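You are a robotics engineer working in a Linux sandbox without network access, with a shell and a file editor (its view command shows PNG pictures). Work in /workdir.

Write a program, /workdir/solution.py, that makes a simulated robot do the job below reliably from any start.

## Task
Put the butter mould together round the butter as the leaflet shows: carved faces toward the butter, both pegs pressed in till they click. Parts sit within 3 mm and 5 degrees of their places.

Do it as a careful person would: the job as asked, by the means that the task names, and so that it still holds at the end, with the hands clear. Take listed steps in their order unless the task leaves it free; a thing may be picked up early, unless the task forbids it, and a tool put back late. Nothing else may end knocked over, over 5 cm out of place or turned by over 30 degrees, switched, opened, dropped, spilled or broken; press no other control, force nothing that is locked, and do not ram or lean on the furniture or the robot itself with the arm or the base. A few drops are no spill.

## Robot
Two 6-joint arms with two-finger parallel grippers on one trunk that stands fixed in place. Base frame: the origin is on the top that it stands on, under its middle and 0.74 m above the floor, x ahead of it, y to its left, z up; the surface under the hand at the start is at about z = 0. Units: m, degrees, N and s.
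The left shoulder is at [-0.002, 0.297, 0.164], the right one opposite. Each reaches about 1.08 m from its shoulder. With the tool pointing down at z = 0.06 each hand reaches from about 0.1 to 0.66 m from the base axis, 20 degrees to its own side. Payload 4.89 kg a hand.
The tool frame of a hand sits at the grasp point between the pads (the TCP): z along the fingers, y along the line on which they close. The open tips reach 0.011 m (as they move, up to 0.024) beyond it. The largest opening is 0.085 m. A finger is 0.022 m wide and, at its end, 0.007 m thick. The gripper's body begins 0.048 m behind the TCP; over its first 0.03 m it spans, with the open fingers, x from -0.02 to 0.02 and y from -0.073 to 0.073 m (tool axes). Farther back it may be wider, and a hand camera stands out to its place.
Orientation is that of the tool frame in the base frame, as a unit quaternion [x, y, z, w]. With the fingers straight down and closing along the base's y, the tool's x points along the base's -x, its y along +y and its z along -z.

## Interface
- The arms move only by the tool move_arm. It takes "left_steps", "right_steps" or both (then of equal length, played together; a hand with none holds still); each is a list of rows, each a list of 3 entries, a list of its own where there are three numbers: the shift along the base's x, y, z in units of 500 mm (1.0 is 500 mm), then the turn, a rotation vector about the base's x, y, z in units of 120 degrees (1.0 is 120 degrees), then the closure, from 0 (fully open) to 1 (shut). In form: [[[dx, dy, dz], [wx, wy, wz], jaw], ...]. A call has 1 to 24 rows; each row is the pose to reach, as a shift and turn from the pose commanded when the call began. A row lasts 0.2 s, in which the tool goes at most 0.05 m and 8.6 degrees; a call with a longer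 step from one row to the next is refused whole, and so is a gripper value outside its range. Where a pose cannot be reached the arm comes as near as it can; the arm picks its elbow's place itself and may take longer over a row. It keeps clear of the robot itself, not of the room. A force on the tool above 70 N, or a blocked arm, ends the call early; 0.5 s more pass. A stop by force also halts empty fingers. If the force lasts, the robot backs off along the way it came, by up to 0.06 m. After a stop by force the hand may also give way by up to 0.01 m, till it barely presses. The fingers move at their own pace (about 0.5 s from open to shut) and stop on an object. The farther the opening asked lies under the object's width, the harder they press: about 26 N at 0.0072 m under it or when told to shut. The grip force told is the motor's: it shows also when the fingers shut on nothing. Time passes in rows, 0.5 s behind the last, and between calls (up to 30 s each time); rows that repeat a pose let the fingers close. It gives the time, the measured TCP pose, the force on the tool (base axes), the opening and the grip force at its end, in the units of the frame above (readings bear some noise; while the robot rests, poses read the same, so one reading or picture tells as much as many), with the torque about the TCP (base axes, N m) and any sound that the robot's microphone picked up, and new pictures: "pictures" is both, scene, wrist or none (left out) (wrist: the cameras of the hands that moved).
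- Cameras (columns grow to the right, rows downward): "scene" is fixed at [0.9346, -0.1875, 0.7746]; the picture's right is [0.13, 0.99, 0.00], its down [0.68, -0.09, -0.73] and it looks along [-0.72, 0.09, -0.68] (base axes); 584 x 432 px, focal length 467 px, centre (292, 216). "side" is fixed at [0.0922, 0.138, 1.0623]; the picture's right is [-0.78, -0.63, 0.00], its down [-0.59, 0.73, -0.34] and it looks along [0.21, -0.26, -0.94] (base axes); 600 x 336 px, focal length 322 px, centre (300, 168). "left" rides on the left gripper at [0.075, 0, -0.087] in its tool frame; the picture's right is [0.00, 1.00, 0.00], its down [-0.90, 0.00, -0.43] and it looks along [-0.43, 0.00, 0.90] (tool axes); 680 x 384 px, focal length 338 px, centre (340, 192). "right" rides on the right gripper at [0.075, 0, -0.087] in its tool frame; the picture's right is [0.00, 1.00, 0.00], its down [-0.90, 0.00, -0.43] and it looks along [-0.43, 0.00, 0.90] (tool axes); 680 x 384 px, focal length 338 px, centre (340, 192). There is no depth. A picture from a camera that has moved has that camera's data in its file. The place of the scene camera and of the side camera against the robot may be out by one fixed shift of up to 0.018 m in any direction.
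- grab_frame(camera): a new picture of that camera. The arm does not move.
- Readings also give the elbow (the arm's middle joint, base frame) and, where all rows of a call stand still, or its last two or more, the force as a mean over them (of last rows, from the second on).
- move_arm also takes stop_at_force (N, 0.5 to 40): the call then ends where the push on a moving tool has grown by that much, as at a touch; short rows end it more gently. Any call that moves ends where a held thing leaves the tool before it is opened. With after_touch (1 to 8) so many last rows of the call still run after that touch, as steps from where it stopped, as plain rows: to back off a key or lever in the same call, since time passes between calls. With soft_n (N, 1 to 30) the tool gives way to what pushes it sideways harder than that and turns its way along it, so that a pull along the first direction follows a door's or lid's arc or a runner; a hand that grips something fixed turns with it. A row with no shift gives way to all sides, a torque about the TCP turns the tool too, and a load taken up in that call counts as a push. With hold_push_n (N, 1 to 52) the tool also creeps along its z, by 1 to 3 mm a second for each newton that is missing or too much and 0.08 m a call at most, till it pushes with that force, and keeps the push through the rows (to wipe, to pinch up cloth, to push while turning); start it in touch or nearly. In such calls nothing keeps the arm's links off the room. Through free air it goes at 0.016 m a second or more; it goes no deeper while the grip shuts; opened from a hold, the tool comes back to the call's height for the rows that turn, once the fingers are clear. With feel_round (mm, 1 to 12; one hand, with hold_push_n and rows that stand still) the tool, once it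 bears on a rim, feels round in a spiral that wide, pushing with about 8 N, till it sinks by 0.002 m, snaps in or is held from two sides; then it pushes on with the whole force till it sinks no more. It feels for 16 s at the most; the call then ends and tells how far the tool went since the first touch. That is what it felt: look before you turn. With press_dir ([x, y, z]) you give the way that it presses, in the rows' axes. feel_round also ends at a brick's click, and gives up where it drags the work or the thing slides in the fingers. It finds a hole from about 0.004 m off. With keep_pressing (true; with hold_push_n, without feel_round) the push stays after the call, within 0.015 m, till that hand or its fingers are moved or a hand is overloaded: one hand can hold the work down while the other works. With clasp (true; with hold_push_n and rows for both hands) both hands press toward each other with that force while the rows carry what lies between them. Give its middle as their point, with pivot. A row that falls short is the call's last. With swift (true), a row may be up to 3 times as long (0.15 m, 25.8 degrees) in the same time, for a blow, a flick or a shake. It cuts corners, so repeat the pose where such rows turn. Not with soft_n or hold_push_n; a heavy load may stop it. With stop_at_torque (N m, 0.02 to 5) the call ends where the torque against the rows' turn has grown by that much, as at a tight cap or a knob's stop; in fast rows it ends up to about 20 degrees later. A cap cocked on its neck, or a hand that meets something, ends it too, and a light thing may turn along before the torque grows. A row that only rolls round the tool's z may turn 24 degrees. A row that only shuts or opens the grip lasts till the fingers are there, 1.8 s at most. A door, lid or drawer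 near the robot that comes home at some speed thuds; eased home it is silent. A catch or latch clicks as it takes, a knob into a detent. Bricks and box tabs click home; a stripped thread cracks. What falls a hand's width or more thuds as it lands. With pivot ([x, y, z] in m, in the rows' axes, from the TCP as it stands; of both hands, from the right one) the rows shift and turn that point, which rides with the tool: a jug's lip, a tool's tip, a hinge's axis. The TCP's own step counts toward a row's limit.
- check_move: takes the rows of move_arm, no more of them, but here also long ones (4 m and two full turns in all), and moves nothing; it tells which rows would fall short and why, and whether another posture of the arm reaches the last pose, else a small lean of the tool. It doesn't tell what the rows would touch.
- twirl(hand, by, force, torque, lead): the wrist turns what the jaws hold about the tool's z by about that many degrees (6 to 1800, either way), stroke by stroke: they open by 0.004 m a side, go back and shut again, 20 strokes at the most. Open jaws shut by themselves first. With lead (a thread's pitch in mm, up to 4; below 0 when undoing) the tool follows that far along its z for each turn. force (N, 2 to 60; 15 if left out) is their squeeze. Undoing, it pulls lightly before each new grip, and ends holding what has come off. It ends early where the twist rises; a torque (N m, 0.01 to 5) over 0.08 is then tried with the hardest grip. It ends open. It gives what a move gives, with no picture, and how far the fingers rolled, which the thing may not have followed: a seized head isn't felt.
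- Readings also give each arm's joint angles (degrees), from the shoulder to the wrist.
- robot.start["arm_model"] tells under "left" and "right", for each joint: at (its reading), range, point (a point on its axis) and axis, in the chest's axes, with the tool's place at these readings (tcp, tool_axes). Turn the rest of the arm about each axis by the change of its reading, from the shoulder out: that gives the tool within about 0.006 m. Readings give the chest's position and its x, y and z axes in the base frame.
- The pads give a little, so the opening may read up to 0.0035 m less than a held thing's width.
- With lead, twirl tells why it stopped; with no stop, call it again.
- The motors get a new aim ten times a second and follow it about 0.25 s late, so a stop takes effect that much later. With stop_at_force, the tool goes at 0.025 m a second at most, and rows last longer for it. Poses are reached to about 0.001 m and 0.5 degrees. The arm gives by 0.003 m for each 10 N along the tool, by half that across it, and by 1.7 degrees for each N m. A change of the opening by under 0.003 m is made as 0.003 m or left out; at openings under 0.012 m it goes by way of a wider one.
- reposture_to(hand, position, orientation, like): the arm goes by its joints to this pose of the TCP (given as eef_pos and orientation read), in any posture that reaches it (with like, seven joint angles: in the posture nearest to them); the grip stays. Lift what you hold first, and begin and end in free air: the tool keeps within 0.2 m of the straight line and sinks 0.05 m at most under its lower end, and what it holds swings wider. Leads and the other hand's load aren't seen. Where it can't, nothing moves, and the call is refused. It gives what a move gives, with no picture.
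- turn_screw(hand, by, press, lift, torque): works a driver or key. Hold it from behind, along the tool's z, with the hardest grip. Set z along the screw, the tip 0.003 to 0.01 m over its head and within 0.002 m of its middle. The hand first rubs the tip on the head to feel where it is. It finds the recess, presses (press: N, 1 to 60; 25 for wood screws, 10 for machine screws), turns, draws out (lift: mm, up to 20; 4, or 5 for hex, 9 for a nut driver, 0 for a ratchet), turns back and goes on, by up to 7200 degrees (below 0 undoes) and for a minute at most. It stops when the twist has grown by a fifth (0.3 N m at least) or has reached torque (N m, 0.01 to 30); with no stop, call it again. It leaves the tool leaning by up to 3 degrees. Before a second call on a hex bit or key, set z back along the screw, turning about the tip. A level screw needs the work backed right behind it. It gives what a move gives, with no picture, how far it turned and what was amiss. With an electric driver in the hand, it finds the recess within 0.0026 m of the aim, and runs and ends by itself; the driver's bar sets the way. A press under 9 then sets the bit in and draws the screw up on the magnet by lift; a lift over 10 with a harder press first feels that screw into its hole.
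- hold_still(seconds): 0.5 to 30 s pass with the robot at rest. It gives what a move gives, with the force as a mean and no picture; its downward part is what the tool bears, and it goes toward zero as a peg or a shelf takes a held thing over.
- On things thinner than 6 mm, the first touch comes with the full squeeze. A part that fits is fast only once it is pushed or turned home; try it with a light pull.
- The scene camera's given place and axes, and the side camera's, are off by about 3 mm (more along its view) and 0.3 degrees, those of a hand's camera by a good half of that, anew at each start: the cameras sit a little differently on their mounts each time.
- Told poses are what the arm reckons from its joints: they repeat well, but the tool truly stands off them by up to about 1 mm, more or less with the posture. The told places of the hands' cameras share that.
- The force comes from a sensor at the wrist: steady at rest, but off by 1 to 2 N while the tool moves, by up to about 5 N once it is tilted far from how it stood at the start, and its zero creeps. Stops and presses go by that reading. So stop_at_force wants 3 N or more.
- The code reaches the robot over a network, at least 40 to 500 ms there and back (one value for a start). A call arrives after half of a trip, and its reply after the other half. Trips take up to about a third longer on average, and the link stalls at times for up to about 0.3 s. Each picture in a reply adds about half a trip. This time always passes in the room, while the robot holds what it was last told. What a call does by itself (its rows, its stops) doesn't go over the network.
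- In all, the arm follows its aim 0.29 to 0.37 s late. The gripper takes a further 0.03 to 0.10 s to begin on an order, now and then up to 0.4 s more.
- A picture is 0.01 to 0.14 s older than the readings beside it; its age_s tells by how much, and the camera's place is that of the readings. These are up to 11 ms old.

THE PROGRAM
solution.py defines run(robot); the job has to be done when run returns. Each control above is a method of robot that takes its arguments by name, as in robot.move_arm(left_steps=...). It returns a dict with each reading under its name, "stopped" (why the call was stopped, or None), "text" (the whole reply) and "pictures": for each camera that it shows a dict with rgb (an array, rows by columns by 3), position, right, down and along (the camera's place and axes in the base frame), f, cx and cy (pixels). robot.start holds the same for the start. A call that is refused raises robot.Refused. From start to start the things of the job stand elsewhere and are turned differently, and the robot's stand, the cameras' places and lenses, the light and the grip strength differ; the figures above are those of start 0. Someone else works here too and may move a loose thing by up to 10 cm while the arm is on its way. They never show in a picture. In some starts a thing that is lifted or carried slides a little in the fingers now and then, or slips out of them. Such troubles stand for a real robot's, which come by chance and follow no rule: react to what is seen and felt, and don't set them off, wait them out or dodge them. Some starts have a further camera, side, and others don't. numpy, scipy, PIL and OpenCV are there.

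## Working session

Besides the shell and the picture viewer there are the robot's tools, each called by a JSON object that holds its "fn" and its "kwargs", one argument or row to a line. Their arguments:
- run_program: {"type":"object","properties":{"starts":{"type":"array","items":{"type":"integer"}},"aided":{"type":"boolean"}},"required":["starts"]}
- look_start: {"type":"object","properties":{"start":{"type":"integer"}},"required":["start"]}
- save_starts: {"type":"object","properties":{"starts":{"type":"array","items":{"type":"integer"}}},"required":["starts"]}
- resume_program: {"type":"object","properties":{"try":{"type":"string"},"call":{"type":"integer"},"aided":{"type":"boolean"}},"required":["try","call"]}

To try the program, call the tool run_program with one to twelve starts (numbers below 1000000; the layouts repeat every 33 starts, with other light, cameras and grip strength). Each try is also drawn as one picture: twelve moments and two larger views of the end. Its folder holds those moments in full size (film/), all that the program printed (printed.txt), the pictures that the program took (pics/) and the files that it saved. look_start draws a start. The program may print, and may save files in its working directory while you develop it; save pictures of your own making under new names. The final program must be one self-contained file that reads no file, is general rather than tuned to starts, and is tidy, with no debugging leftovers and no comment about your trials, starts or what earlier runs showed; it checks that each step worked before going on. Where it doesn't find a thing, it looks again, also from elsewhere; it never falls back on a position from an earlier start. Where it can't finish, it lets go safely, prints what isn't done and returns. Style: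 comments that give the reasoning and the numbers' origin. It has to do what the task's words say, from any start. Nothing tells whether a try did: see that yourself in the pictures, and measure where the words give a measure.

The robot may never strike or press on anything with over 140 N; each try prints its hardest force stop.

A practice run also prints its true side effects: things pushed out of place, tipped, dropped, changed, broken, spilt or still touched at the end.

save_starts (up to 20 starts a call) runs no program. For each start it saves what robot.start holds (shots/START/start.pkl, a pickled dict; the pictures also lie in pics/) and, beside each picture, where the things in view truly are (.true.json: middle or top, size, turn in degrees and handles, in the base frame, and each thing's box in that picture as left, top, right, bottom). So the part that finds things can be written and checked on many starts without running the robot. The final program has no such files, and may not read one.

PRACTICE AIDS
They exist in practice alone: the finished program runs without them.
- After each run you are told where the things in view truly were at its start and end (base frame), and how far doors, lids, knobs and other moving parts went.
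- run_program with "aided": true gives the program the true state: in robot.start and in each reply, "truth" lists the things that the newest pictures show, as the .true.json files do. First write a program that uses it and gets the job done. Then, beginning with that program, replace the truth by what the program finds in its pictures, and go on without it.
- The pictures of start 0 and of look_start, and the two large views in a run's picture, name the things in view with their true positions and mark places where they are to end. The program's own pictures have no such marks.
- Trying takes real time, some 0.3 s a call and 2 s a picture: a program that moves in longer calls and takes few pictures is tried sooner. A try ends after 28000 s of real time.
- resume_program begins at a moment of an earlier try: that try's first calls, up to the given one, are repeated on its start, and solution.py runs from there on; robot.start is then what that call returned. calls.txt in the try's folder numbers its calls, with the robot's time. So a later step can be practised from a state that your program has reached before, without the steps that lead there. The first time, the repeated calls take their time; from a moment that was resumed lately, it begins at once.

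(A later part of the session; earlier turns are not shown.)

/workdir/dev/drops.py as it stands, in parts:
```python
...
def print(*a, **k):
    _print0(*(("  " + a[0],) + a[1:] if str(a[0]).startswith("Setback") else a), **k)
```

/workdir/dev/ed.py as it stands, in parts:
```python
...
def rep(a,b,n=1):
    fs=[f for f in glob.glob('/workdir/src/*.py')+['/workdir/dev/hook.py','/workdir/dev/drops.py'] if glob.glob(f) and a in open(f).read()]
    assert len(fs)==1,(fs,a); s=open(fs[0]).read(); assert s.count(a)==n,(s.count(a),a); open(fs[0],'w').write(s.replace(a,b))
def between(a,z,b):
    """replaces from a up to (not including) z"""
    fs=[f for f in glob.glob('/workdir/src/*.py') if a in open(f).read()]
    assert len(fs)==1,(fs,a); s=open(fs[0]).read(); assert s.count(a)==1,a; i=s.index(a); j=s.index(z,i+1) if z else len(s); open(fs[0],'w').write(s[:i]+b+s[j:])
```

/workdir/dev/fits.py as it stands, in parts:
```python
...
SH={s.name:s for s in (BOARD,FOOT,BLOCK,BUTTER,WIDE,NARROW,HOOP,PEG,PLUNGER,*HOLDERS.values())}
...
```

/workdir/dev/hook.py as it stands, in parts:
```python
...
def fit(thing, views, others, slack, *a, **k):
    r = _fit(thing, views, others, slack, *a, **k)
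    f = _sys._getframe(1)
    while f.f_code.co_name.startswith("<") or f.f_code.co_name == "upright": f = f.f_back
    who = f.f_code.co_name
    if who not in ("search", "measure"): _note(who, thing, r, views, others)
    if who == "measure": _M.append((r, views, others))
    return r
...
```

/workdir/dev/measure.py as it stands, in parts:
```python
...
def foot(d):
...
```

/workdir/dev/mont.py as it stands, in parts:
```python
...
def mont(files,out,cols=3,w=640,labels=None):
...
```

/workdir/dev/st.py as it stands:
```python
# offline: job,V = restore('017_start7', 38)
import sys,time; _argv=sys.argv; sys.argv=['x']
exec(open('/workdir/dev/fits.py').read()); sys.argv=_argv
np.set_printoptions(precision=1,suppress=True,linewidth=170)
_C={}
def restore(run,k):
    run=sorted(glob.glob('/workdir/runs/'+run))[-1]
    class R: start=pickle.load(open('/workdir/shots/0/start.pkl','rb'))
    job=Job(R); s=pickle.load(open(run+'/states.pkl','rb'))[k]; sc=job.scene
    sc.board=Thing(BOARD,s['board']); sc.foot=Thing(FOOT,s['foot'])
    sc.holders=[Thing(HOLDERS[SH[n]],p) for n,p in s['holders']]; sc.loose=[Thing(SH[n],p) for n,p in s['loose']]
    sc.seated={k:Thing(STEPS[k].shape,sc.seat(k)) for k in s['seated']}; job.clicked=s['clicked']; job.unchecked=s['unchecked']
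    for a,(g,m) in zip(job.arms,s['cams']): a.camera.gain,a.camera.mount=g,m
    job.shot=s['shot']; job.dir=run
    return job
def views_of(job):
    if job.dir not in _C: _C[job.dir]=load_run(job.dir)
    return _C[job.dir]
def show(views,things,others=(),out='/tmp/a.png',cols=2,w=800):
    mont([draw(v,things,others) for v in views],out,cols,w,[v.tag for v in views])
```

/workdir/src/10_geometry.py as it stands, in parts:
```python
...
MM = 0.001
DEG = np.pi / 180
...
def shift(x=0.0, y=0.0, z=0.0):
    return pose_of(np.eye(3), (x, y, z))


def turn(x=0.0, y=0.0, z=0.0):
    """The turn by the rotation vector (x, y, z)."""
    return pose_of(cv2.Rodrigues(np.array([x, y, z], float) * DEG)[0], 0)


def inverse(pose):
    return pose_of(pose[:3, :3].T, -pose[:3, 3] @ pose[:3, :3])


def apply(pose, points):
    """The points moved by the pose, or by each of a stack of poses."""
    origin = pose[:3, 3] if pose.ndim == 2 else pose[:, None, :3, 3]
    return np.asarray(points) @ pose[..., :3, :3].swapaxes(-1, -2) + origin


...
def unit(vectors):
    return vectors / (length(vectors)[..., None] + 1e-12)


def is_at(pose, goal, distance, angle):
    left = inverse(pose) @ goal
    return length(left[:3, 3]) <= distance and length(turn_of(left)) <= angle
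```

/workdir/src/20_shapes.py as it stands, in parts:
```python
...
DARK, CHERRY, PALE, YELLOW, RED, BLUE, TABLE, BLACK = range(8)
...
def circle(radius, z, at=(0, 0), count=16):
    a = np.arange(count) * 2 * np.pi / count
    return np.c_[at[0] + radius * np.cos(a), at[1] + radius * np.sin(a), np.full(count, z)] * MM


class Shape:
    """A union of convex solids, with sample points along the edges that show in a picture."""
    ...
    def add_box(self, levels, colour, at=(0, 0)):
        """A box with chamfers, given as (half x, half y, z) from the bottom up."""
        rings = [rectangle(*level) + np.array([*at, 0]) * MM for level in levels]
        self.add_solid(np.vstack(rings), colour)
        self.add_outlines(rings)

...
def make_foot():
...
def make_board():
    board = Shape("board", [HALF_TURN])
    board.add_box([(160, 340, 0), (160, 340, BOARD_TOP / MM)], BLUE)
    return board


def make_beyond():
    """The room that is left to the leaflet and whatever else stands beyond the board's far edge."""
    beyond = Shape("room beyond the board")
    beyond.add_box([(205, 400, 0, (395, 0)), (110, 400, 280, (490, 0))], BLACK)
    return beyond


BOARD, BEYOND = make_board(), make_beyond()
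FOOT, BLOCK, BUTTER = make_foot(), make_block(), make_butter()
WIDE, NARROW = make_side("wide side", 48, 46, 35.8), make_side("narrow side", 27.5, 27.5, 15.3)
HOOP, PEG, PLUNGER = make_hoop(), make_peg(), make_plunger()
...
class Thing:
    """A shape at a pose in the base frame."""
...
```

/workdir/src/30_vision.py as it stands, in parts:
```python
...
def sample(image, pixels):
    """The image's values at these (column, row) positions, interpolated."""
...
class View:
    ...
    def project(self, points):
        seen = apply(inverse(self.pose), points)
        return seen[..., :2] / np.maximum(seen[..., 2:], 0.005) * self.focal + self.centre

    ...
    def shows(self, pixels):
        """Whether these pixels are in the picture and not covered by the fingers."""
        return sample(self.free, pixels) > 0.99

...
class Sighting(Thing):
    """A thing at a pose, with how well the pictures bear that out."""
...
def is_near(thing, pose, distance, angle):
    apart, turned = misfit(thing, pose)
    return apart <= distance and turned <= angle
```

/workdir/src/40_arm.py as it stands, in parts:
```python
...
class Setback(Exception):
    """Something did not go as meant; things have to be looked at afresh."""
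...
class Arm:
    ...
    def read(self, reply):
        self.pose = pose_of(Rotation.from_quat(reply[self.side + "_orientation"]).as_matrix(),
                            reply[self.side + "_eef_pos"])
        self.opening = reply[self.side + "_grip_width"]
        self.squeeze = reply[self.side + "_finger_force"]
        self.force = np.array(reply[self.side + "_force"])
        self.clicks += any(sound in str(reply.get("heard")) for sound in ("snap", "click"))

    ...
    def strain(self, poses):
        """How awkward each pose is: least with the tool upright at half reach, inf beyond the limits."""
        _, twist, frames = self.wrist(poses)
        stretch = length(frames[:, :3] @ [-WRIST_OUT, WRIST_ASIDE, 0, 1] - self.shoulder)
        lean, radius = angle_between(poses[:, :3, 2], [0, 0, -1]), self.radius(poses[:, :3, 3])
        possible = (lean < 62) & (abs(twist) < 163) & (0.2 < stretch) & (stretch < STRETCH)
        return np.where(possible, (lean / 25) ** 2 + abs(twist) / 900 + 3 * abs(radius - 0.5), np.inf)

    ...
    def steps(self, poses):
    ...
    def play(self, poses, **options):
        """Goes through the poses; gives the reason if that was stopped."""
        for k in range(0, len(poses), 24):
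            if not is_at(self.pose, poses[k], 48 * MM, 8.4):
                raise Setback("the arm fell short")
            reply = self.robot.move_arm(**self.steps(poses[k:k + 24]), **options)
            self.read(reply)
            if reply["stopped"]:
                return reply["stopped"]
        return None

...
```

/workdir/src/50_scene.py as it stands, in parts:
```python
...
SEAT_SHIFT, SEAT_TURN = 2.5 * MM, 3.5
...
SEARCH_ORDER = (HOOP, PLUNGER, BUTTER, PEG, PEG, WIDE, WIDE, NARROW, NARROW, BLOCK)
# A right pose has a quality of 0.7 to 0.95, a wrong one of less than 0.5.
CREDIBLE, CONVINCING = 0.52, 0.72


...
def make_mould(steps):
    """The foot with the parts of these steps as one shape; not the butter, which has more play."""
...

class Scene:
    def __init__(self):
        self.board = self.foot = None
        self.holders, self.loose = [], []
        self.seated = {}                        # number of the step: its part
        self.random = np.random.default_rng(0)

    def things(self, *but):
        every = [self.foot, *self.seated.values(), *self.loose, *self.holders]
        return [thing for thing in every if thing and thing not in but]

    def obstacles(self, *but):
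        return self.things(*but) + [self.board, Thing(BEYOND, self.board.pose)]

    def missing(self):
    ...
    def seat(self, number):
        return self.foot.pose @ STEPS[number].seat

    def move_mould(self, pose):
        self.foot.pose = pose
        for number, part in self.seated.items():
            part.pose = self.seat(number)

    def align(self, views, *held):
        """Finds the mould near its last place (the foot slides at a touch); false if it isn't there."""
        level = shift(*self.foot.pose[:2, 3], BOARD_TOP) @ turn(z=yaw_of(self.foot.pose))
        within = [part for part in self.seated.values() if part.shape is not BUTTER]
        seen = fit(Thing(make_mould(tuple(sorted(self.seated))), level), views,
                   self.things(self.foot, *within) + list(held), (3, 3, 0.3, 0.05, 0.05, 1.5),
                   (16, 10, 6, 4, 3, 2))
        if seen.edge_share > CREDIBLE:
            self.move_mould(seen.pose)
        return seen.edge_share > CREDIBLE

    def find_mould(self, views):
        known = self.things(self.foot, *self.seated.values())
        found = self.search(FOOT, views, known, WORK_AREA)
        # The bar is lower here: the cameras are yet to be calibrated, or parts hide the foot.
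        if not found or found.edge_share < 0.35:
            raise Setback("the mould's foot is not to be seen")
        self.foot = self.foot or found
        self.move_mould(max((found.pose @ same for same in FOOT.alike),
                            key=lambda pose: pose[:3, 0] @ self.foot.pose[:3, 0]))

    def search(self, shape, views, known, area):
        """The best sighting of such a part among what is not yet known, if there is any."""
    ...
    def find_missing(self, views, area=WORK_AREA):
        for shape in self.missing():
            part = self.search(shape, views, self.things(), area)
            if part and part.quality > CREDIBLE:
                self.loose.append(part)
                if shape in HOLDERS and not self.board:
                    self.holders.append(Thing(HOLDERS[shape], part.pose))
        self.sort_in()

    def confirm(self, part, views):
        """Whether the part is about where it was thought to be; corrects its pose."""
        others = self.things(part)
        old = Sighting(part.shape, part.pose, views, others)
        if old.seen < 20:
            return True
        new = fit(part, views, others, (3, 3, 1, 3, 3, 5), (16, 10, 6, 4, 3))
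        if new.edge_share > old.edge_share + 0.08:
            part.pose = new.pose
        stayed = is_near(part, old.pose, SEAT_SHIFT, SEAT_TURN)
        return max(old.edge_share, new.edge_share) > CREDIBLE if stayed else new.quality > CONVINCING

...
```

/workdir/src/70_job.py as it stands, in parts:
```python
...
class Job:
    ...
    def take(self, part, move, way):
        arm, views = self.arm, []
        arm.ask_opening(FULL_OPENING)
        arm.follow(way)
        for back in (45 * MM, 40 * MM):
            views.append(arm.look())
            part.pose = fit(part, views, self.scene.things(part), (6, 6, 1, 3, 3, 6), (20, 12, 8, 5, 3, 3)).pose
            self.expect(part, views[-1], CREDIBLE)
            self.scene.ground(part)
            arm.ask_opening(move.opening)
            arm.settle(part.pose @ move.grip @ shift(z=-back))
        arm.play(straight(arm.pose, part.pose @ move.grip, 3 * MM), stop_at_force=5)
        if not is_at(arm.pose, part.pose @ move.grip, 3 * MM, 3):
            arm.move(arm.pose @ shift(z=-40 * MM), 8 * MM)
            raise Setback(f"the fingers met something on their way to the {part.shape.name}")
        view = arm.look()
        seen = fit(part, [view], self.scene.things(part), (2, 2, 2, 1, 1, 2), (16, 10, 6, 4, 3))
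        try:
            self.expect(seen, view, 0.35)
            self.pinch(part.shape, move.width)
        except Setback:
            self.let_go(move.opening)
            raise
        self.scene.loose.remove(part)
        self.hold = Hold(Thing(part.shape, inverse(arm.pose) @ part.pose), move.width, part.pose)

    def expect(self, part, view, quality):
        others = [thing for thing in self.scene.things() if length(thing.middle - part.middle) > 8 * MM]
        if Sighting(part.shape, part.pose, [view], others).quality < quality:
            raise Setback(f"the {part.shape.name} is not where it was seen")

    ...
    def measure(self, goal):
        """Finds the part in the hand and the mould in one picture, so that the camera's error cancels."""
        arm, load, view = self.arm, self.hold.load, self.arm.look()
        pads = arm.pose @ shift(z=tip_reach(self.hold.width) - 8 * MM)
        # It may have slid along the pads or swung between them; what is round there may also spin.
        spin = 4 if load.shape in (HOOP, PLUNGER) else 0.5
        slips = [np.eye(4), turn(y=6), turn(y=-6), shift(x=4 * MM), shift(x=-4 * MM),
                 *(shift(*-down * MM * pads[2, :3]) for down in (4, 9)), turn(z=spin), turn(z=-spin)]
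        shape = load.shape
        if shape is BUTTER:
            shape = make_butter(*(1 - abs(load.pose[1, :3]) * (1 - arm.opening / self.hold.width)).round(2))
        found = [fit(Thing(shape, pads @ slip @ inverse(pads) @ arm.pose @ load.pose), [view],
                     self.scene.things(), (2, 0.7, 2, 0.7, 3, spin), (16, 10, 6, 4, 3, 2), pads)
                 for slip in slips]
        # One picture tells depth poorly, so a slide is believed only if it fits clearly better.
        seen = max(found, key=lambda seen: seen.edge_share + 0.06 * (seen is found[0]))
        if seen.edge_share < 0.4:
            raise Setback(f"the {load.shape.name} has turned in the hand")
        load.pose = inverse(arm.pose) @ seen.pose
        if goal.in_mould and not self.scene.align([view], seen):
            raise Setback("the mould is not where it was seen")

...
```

View /tmp/a.png

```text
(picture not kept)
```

```bash
cd /workdir; python - <<'EOF'
import json,glob,collections,numpy as np
D=collections.defaultdict(list)
for s in range(33):
    seen={}
    for f in glob.glob(f'/workdir/shots/{s}/pics/*.true.json'):
        j=json.load(open(f)); j=j if isinstance(j,list) else j.get('things',j)
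        for t in j:
            if 'size' in t: seen[t['name']]=t
            elif s==0: print(str(t)[:200])
    for n,t in seen.items(): D[n].append(list(t.get('centre') or t.get('top'))+list(t['size'])+[t.get('yaw',0)])
np.set_printoptions(precision=3,suppress=True,linewidth=170)
for n,v in D.items():
    v=np.array(v); print(n,len(v),v.min(0),v.max(0))
EOF
cat > /tmp/t.py <<'EOF'
exec(open('/workdir/dev/st.py').read())
rng=np.random.default_rng(0)
for run in ('017_start7','016_start9','016_start15'):
    job=restore(run,0); V,F=views_of(job); S=pickle.load(open(job.dir+'/states.pkl','rb')); good=[];bad=[]
    for k,v in enumerate(V):
        if v.tag!='measure': continue
        j=restore(run,max(i for i,s in enumerate(S) if s['shot']<=k)); sc=j.scene
        fs=[f for f in F if f[4][-1]==k]; held=[Thing(SH[f[1]],f[3]) for f in fs if f[0]=='measure']; m=[f[3] for f in fs if f[1]=='foot']
        if not m: continue
        M=make_mould(tuple(sorted(sc.seated))); oth=held+[p for p in sc.seated.values() if p.shape is BUTTER]
        s=Sighting(M,m[0],[v],oth); good.append((s.edge_share,s.colour_share))
        for _ in range(3):
            a=rng.uniform(0,7); d=rng.uniform(.015,.1)
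            s=fit(Thing(M,shift(d*np.cos(a),d*np.sin(a))@m[0]@turn(z=rng.normal(0,5))),[v],oth,(3,3,.3,.05,.05,1.5),(16,10,6,4,3,2))
            if not is_at(s.pose,m[0],.003,2): bad.append((s.edge_share,s.colour_share))
    print(run,'good',np.percentile(good,[0,10,50],axis=0).T*100,'bad',np.percentile(bad,[50,90,97,100],axis=0).T*100)
EOF
python /tmp/t.py
```

```text
{'name': 'yellow t-shirt', 'centre': [0.608, -0.295, 0.032], 'corners': [[0.7, -0.321, 0.002], [0.612, -0.206, 0.002], [0.519, -0.243, 0.019], [0.61, -0.409, 0.004]], 'top_z': 0.112, 'own_corners': [[
{'name': 'yellow t-shirt', 'centre': [0.608, -0.295, 0.032], 'corners': [[0.7, -0.321, 0.002], [0.612, -0.206, 0.002], [0.519, -0.243, 0.019], [0.61, -0.409, 0.004]], 'top_z': 0.112, 'own_corners': [[
{'name': 'yellow t-shirt', 'centre': [0.608, -0.295, 0.032], 'corners': [[0.7, -0.321, 0.002], [0.612, -0.206, 0.002], [0.519, -0.243, 0.019], [0.61, -0.409, 0.004]], 'top_z': 0.112, 'own_corners': [[
{'name': 'yellow t-shirt', 'centre': [0.608, -0.295, 0.032], 'corners': [[0.7, -0.321, 0.002], [0.612, -0.206, 0.002], [0.519, -0.243, 0.019], [0.61, -0.409, 0.004]], 'top_z': 0.112, 'own_corners': [[
carved rosette block 33 [   0.148   -0.328    0.025    0.075    0.055    0.03  -176.   ] [  0.264  -0.121   0.027   0.075   0.055   0.03  178.   ]
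cold butter pat 33 [   0.15    -0.493    0.031    0.072    0.052    0.046 -177.   ] [  0.334  -0.228   0.035   0.072   0.052   0.046 180.   ]
wide mould side 33 [  0.363   0.125   0.057   0.096   0.016   0.09  -90.   ] [  0.363   0.175   0.057   0.096   0.016   0.09  -90.   ]
narrow mould side 33 [  0.448  -0.415   0.057   0.055   0.016   0.09  -90.   ] [  0.448  -0.365   0.057   0.055   0.016   0.09  -90.   ]
mould hoop 33 [   0.136    0.084    0.016    0.184    0.106    0.016 -180.   ] [  0.259   0.183   0.02    0.184   0.106   0.016 175.   ]
butter plunger 33 [   0.144   -0.151    0.039    0.074    0.054    0.063 -171.   ] [  0.277   0.059   0.044   0.074   0.054   0.063 179.   ]
locking peg 33 [  0.34   -0.415   0.064   0.022   0.022   0.104 -90.   ] [  0.34   -0.365   0.064   0.022   0.022   0.104 -90.   ]
butter mould leaflet 33 [  0.599   0.018   0.133   0.42    0.193   0.265 -97.   ] [  0.648   0.193   0.133   0.42    0.193   0.265 -84.   ]
folded green t-shirt 32 [ 0.595 -0.62   0.031  0.189  0.229  0.021 91.   ] [ 0.595 -0.57   0.031  0.189  0.229  0.021 91.   ]
folded blue t-shirt 32 [ 0.585 -0.624  0.01   0.189  0.229  0.021 89.   ] [ 0.585 -0.574  0.01   0.189  0.229  0.021 89.   ]
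butter mould foot 33 [  0.35   -0.135   0.027   0.196   0.12    0.03  -90.   ] [  0.35   -0.085   0.027   0.196   0.12    0.03  -90.   ]
blue dairy board 29 [  0.32   -0.135   0.018   0.68    0.32    0.036 -90.   ] [  0.32   -0.085   0.018   0.68    0.32    0.036 -90.   ]
017_start7 good [[41.3 48.5 74.8]
 [45.1 53.8 77.2]] bad [[ 9.4 21.1 31.2 43.1]
 [18.7 49.9 57.2 62.9]]
016_start9 good [[72.3 75.8 82.4]
 [65.9 74.7 86.7]] bad [[14.9 30.3 33.8 49.6]
 [19.5 43.8 60.4 65.2]]
016_start15 good [[54.6 66.5 78.8]
 [50.4 76.3 88.8]] bad [[15.2 37.7 42.7 59.1]
 [28.9 51.1 68.2 75.2]]
```

```bash
cd /workdir; awk '/PLAN s16/,/PLAN s20/' runs/017_start7/log.txt | cut -c1-170 | grep -v "confirm\|search"; echo; awk '/PLAN s30/,/PLAN s32/' runs/017_start19/log.txt | cut -c1-170 | head -8; grep -h "found\|PLAN.*rest" runs/017_start{0,4}/log.txt | cut -c1-150; python - <<'EOF'
import sys; sys.argv=['x']
exec(open('/workdir/dev/st.py').read())
ims=[]
for run in ('017_start7','017_start19','016_start9'):
    job=restore(run,0); V,F=views_of(job); b=[p for p in job.scene.loose if p.shape is BLOCK][0]
    for v,p in ((V[10],b.middle),(V[15],job.scene.foot.middle+[0,0,.02])):
        c=v.project(p).round().astype(int); im=(255*np.clip((v.tones-14)/200,0,1)**.8).astype(np.uint8)
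        ims.append(cv2.resize(cv2.getRectSubPix(im,(170,140),tuple(map(float,c))),None,fx=2,fy=2))
mont(ims,'/tmp/a.png',3,340,['']*6)
EOF
```

```text
  PLAN s16 narrow side right cost 16.0 w55/62 tip [ 0.   1.7 64. ] lean 31>60 rest [282.6  34.5] up [0. 0. 1.] cpu3 t 809.4
       take narrow side v80-80 e0.88 c0.94 n81 moved [ 0.1  0.2 -0.9] [ 1.4  0.  -0. ]
       take narrow side v80-81 e0.91 c0.95 n145 moved [0.  0.3 0.1] [ 0.4 -0.  -0.3]
       take narrow side v82-82 e0.89 c0.94 n57 moved [ 0.1 -0.  -0.5] [-0.3  0.   0.1]
       grip 46.0 -> 54.8 F34.7 [-4.2 -0.8  0.5]
       measure narrow side v83-83 e0.84 c0.50 n47 moved [0.7 1.6 0.5] [-4.4 -0.2 -0.1]
       measure narrow side v84-84 e0.84 c0.42 n46 moved [-0.2 -0.1 -0.2] [-0.6  0.3 -0.2]
     lowered 3.5 [ 0.5 -1.5  1.3] BLOCKED
       measure narrow side v85-85 e0.85 c0.46 n46 moved [-0.3  0.5 -0.1] [-0.  -0.   0.1]
       measure narrow side v86-86 e0.85 c0.41 n46 moved [ 0.4 -0.4 -0.2] [ 0.5 -0.1 -0.1]
     lowered 3.3 [-0.4 -1.8  0.7] 
       grip 61.0 -> 60.8 F0.1 [-0.7 -1.6  0.6]
  Setback with the narrow side: the arm fell short
   state 17 t 864.6 shot 87
       align foot v87-90 e0.77 c0.86 n877 moved [-0.1 -0.3 -0.3] [-0.  -0.  -0.1]
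   found narrow side [346.3  35.5  19.2] up [ 0.  -9.9  1.2] yaw -89 q0.89 cpu3
  PLAN s18 narrow side right cost 11.2 w55/73 tip [ 0.   5.7 59.3] lean 38>45 rest [289.7  34.5] up [0. 0. 1.] cpu3 t 891.2
       take narrow side v91-91 e0.94 c0.90 n74 moved [-0.3 -0.  -0.4] [ 0.7  0.  -0. ]
       take narrow side v91-92 e0.92 c0.93 n148 moved [ 0.1  0.9 -0.4] [ 0.1 -0.  -0.3]
       take narrow side v93-93 e0.90 c0.96 n64 moved [-0.1  1.2 -0.2] [ 0.4 -0.   0. ]
       grip 46.0 -> 54.8 F42.1 [-1.3 -0.2 -0.2]
       measure narrow side v94-94 e0.86 c0.75 n46 moved [ 0.3  1.  -1.1] [ 1.5 -0.3  0.4]
       measure narrow side v95-95 e0.87 c0.72 n46 moved [ 0.6  0.5 -0.1] [-1.1 -0.1  0. ]
     lowered 2.1 [ 0.8 -0.8  1.3] 
       grip 61.0 -> 60.8 F0.1 [ 0.5 -0.7  0.6]
   state 19 t 936.3 shot 96
       align foot v96-97 e0.81 c0.93 n458 moved [-0.2  0.2 -0.4] [-0.  -0.  -0.1]
  PLAN s20 narrow side right cost 4.0 w10/28 tip [ 0.  0. 75.] lean 0>0 seat cpu2 t 944.2

  PLAN s30 narrow side left cost 17.8 w55/73 tip [-0.  -5.9 56.8] lean 23>60 rest [ 229.7 -128.8] up [0. 0. 1.] cpu7 t 720.6
       take narrow side v83-83 e0.93 c1.00 n84 moved [ 0.2 -0.2  1.5] [-0.2  0.2 -0.5]
       take narrow side v83-84 e0.94 c1.00 n148 moved [ 0.1 -0.4  0.1] [ 0.7 -0.1 -0.4]
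       take narrow side v85-85 e0.90 c0.99 n64 moved [-0.1 -0.6 -0.2] [-0.2 -0.   0.1]
       grip 46.0 -> 54.7 F30.3 [-0.4 -0.1  0.9]
     REPLY left {'stopped': 'ng left the tool; the commanded pose is now the measured one'} [288.5  -5.4  87.6] [-0.7 -0.5  0.6] 47.3 t 746.4
  Setback with the narrow side: stopped in row 13 (left hand): the held thing left the tool; the commanded pose is now the measured one
       grip 61.0 -> 60.7 F0.2 [-0.4 -0.6  0.7]
   found butter [ 226.3 -297.4   35.3] up [ 0.1 -0.1 10. ] yaw 163 q0.94 cpu2
   found wide side [448.3  63.1  57.6] up [ 0. -0. 10.] yaw -90 q0.88 cpu4
   found wide side [336.8  25.8  57.7] up [-0. -0. 10.] yaw -157 q0.87 cpu4
   found narrow side [ 449.3 -198.5   19.9] up [-0.  -9.9  1.2] yaw 2 q0.85 cpu3
  PLAN s18 narrow side right cost 8.4 w55/62 tip [ 0.  5. 45.] lean 7>7 rest [358.3  25.1] up [ 0.  -1.   0.1] cpu23 t 659.6
  PLAN s20 narrow side left cost 11.4 w55/73 tip [ 0.   5.7 59.3] lean 38>45 rest [352.4  33.1] up [0. 0. 1.] cpu3 t 748.9
   found narrow side [ 380.6 -344.4   33.2] up [0.1 9.5 3. ] yaw -110 q0.89 cpu3
  PLAN s26 narrow side right cost 8.8 w55/73 tip [-0. -2. 20.] lean 17>0 rest [385.4  25.1] up [0. 1. 0.] cpu25 t 919.4
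  PLAN s28 narrow side right cost 14.5 w55/73 tip [ 0.   3.5 54.4] lean 45>45 rest [345.7  25.1] up [0. 0. 1.] cpu3 t 994.6
   found peg [ 342.1 -317.6   64.4] up [ 0.3 -0.8 10. ] yaw -150 q0.90 cpu3
   found plunger [ 252.9 -131.9   50.4] up [-0.   2.7  9.6] yaw -108 q0.93 cpu4
   found rosette block [ 325.1 -153.5   57.2] up [  0.   -0.1 -10. ] yaw -96 q0.91 cpu2
  PLAN s2 rosette block left cost 11.1 w55/73 tip [ 4.   0.  16.9] lean 30>60 rest [240.7  13.5] up [-1.  0.  0.] cpu26 t 159.4
   found wide side [ 205.2 -104.4   46.4] up [-0.  -6.4 -7.7] yaw 21 q0.81 cpu4
  PLAN s12 wide side left cost 15.4 w10/28 tip [-39.4   0.   47.7] lean 57>45 rest [242.   16.3] up [-1.  0.  0.] cpu12 t 542.9
   found wide side [ 205.1 -104.6   46.5] up [-0.  -6.4 -7.7] yaw 21 q0.85 cpu4
  PLAN s14 wide side left cost 15.4 w10/28 tip [-39.4   0.   47.7] lean 57>45 rest [215.7  21.4] up [-1.  0.  0.] cpu12 t 585.9
   found wide side [363.6 122.1  57.5] up [ 0. -0. 10.] yaw -89 q0.89 cpu3
   found narrow side [ 330.5 -264.6   34.7] up [-5.6  8.3  0. ] yaw -65 q0.81 cpu4
  PLAN s24 narrow side right cost 12.9 w10/17 tip [-12.   0.  73.] lean 56>0 rest [212.1  46.2] up [-1.  0.  0.] cpu25 t 1000.5
  PLAN s26 narrow side left cost 11.9 w10/28 tip [-13.1   0.   31. ] lean 30>60 rest [263.7  27.2] up [0. 0. 1.] cpu5 t 1081.5
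   found narrow side [187.6 -89.7  40.5] up [-10.  -0.   0.] yaw -90 q0.64 cpu3
   found hoop [205.1 134.8  20.5] up [ 0.   0.1 10. ] yaw 171 q0.90 cpu4
   found peg [ 340.9 -315.6   64.6] up [ 0.  0. 10.] yaw -22 q0.89 cpu3
   found plunger [ 163.5 -155.    27.5] up [ -0.  -10.    0.1] yaw -100 q0.84 cpu4
```

View /tmp/a.png

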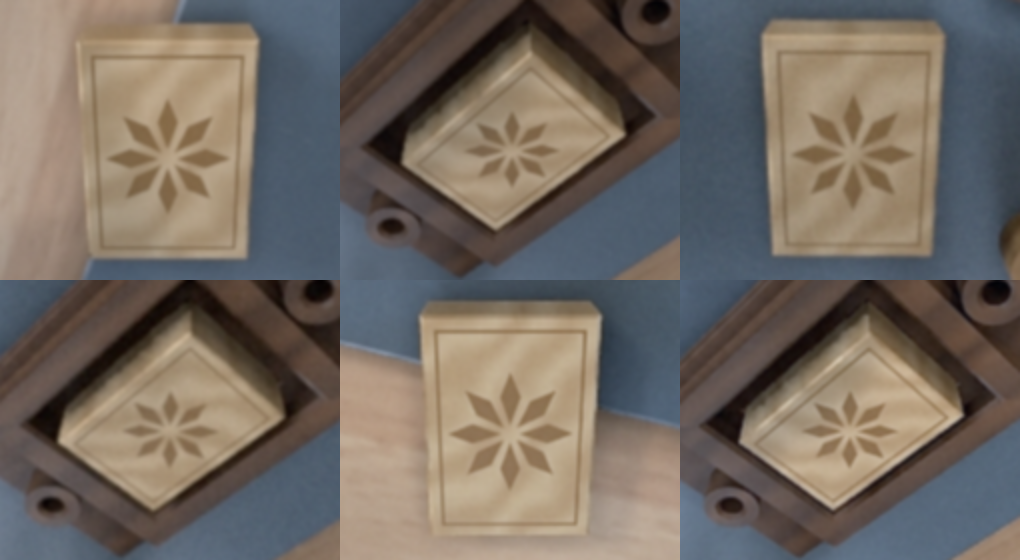

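```bash
cd /workdir/dev; cat ed.py; cat > /tmp/e.py <<'EOF'
import sys; sys.path.insert(0,'/workdir/dev')
from ed import *
# surroundings: top + wedge
between('def make_beyond():','FOOT, BLOCK, BUTTER = make_foot()','''def make_surroundings():
    """The top, and the room that is left to the leaflet and whatever else is beyond the board."""
    surroundings = Shape("surroundings")
    surroundings.add_box([(600, 700, -50), (600, 700, 0)], TABLE)
    surroundings.add_box([(205, 400, 0, (395, 0)), (110, 400, 280, (490, 0))], BLACK)
    return surroundings


BOARD, SURROUNDINGS = make_board(), make_surroundings()
''')
rep('''        return self.things(*but) + [self.board, Thing(BEYOND, self.board.pose)]
''','''        # The top is bare for 30 mm beyond the board, and at least as far as a fallen part lies.
        farthest = max(apply(inverse(self.board.pose), thing.corners)[:, 0].max() for thing in self.things())
        surroundings = Thing(SURROUNDINGS, self.board.pose @ shift(max(0, farthest - 0.18)))
        return self.things(*but) + [self.board, surroundings]
''')
rep('''# A right pose has a quality of 0.7 to 0.95, a wrong one of less than 0.5.
CREDIBLE, CONVINCING = 0.52, 0.72
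''','''# A right pose has a quality of 0.7 to 0.95, and down to 0.4 where little of the thing shows. A wrong
# one has about 0.2, and up to 0.5 if it is the best of a whole search.
PASSABLE, CREDIBLE, CONVINCING = 0.35, 0.52, 0.72
''')
rep('''        if seen.edge_share > CREDIBLE:
            self.move_mould(seen.pose)
        return seen.edge_share > CREDIBLE
''','''        if seen.edge_share < (PASSABLE if held else CREDIBLE):
            return False
        self.move_mould(seen.pose)
        return True
''')
rep('found.edge_share < 0.35','found.edge_share < PASSABLE')
rep('self.expect(seen, view, 0.35)','self.expect(seen, view, PASSABLE)')
rep('seen.edge_share < 0.4:','seen.edge_share < PASSABLE:')
rep('''class Scene:
''','''def turned_right(part, views):
    """The part's pose, with the turns settled that its edges leave open."""
    if part.shape is PEG:       # rolled so that its x lies level, for the fingers to close along
        return part.pose @ turn(z=np.arctan2(-part.pose[2, 0], part.pose[2, 1]) / DEG)
    if part.shape is not BLOCK:
        return part.pose

    def carving(pose):
        # A ring of 13 mm passes the rosette's eight petals, which are darker by about 0.4 in log.
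        ring, votes = apply(pose, circle(13, 30)), 0.0
        for view in views:
            pixels, facing = view.project(ring), unit(view.eye - ring[0]) @ pose[:3, 2]
            light = np.log(sample(view.tones, pixels)[:, 2])
            contrast = np.median(light[1::2] - light[::2])
            votes += view.shows(pixels).all() * max(0, facing - 0.25) * (contrast - 0.08)
        return votes

    return max(part.pose, part.pose @ shift(z=30 * MM) @ turn(x=180), key=carving)


class Scene:
''')
rep('''            if part and part.quality > CREDIBLE:
''','''            if part and part.quality > CREDIBLE:
                part.pose = turned_right(part, views)
''')
rep('''        stayed = is_near(part, old.pose, SEAT_SHIFT, SEAT_TURN)
''','''        part.pose = turned_right(part, views)
        stayed = is_near(part, old.pose, SEAT_SHIFT, SEAT_TURN)
''')
rep('''(lean / 25) ** 2 + abs(twist) / 900 + 3 * abs(radius - 0.5), np.inf)''','''strain, np.inf)''')
rep('''        return np.where(possible, strain, np.inf)''','''        strain = (lean / 25) ** 2 + (lean / 48) ** 6 + abs(twist) / 900 + 3 * abs(radius - 0.5)
        return np.where(possible, strain, np.inf)''')
rep('''            reply = self.robot.move_arm(**self.steps(poses[k:k + 24]), **options)
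''','''            try:
                reply = self.robot.move_arm(**self.steps(poses[k:k + 24]), **options)
            except self.robot.Refused as refusal:
                raise Setback(str(refusal)) from refusal
''')
EOF
python /tmp/e.py; cat > /tmp/t.py <<'EOF'
exec(open('/workdir/dev/st.py').read())
for run in ('017_start7','017_start19','016_start9','016_start15','017_start0'):
    job=restore(run,0); V,F=views_of(job); b=[p for p in job.scene.loose if p.shape is BLOCK][0]; out=[]
    for pose,vs in ((b.pose,V[:12]),(job.scene.seat(0),V[15:17])):
      ring=apply(pose,circle(13,30))
      for view in vs:
        pixels, facing = view.project(ring), unit(view.eye - ring[0]) @ pose[:3, 2]
        light = np.log(sample(view.tones, pixels)[:, 2])
        if view.shows(pixels).all(): out.append(f'{facing:.1f}:{np.median(light[1::2] - light[::2]):.2f}')
      out.append('|')
    print(run,*out)
EOF
python /tmp/t.py
```

```text
import glob
def rep(a,b,n=1):
    fs=[f for f in glob.glob('/workdir/src/*.py')+['/workdir/dev/hook.py','/workdir/dev/drops.py'] if glob.glob(f) and a in open(f).read()]
    assert len(fs)==1,(fs,a); s=open(fs[0]).read(); assert s.count(a)==n,(s.count(a),a); open(fs[0],'w').write(s.replace(a,b))
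def between(a,z,b):
    """replaces from a up to (not including) z"""
    fs=[f for f in glob.glob('/workdir/src/*.py') if a in open(f).read()]
    assert len(fs)==1,(fs,a); s=open(fs[0]).read(); assert s.count(a)==1,a; i=s.index(a); j=s.index(z,i+1) if z else len(s); open(fs[0],'w').write(s[:i]+b+s[j:])
017_start7 0.6:0.00 0.9:0.57 0.8:0.49 0.8:0.59 0.9:0.54 0.9:0.59 0.8:0.54 | 0.8:0.53 0.8:0.58 |
017_start19 0.7:0.54 1.0:0.54 0.9:0.52 0.8:0.55 0.6:0.57 0.8:0.54 0.9:0.56 0.8:0.47 | 0.8:0.49 0.8:0.55 |
016_start9 0.6:0.31 0.7:0.34 0.7:0.51 0.9:0.55 0.8:0.48 | 0.8:0.57 0.8:0.61 |
016_start15 0.6:0.19 0.9:0.60 0.8:0.45 0.9:0.61 1.0:0.57 0.9:0.62 1.0:0.57 0.9:0.53 | 0.8:0.55 0.8:0.56 |
017_start0 0.5:0.16 0.6:0.52 0.7:0.48 1.0:0.61 0.9:0.55 | 0.8:0.52 0.8:0.55 |
```

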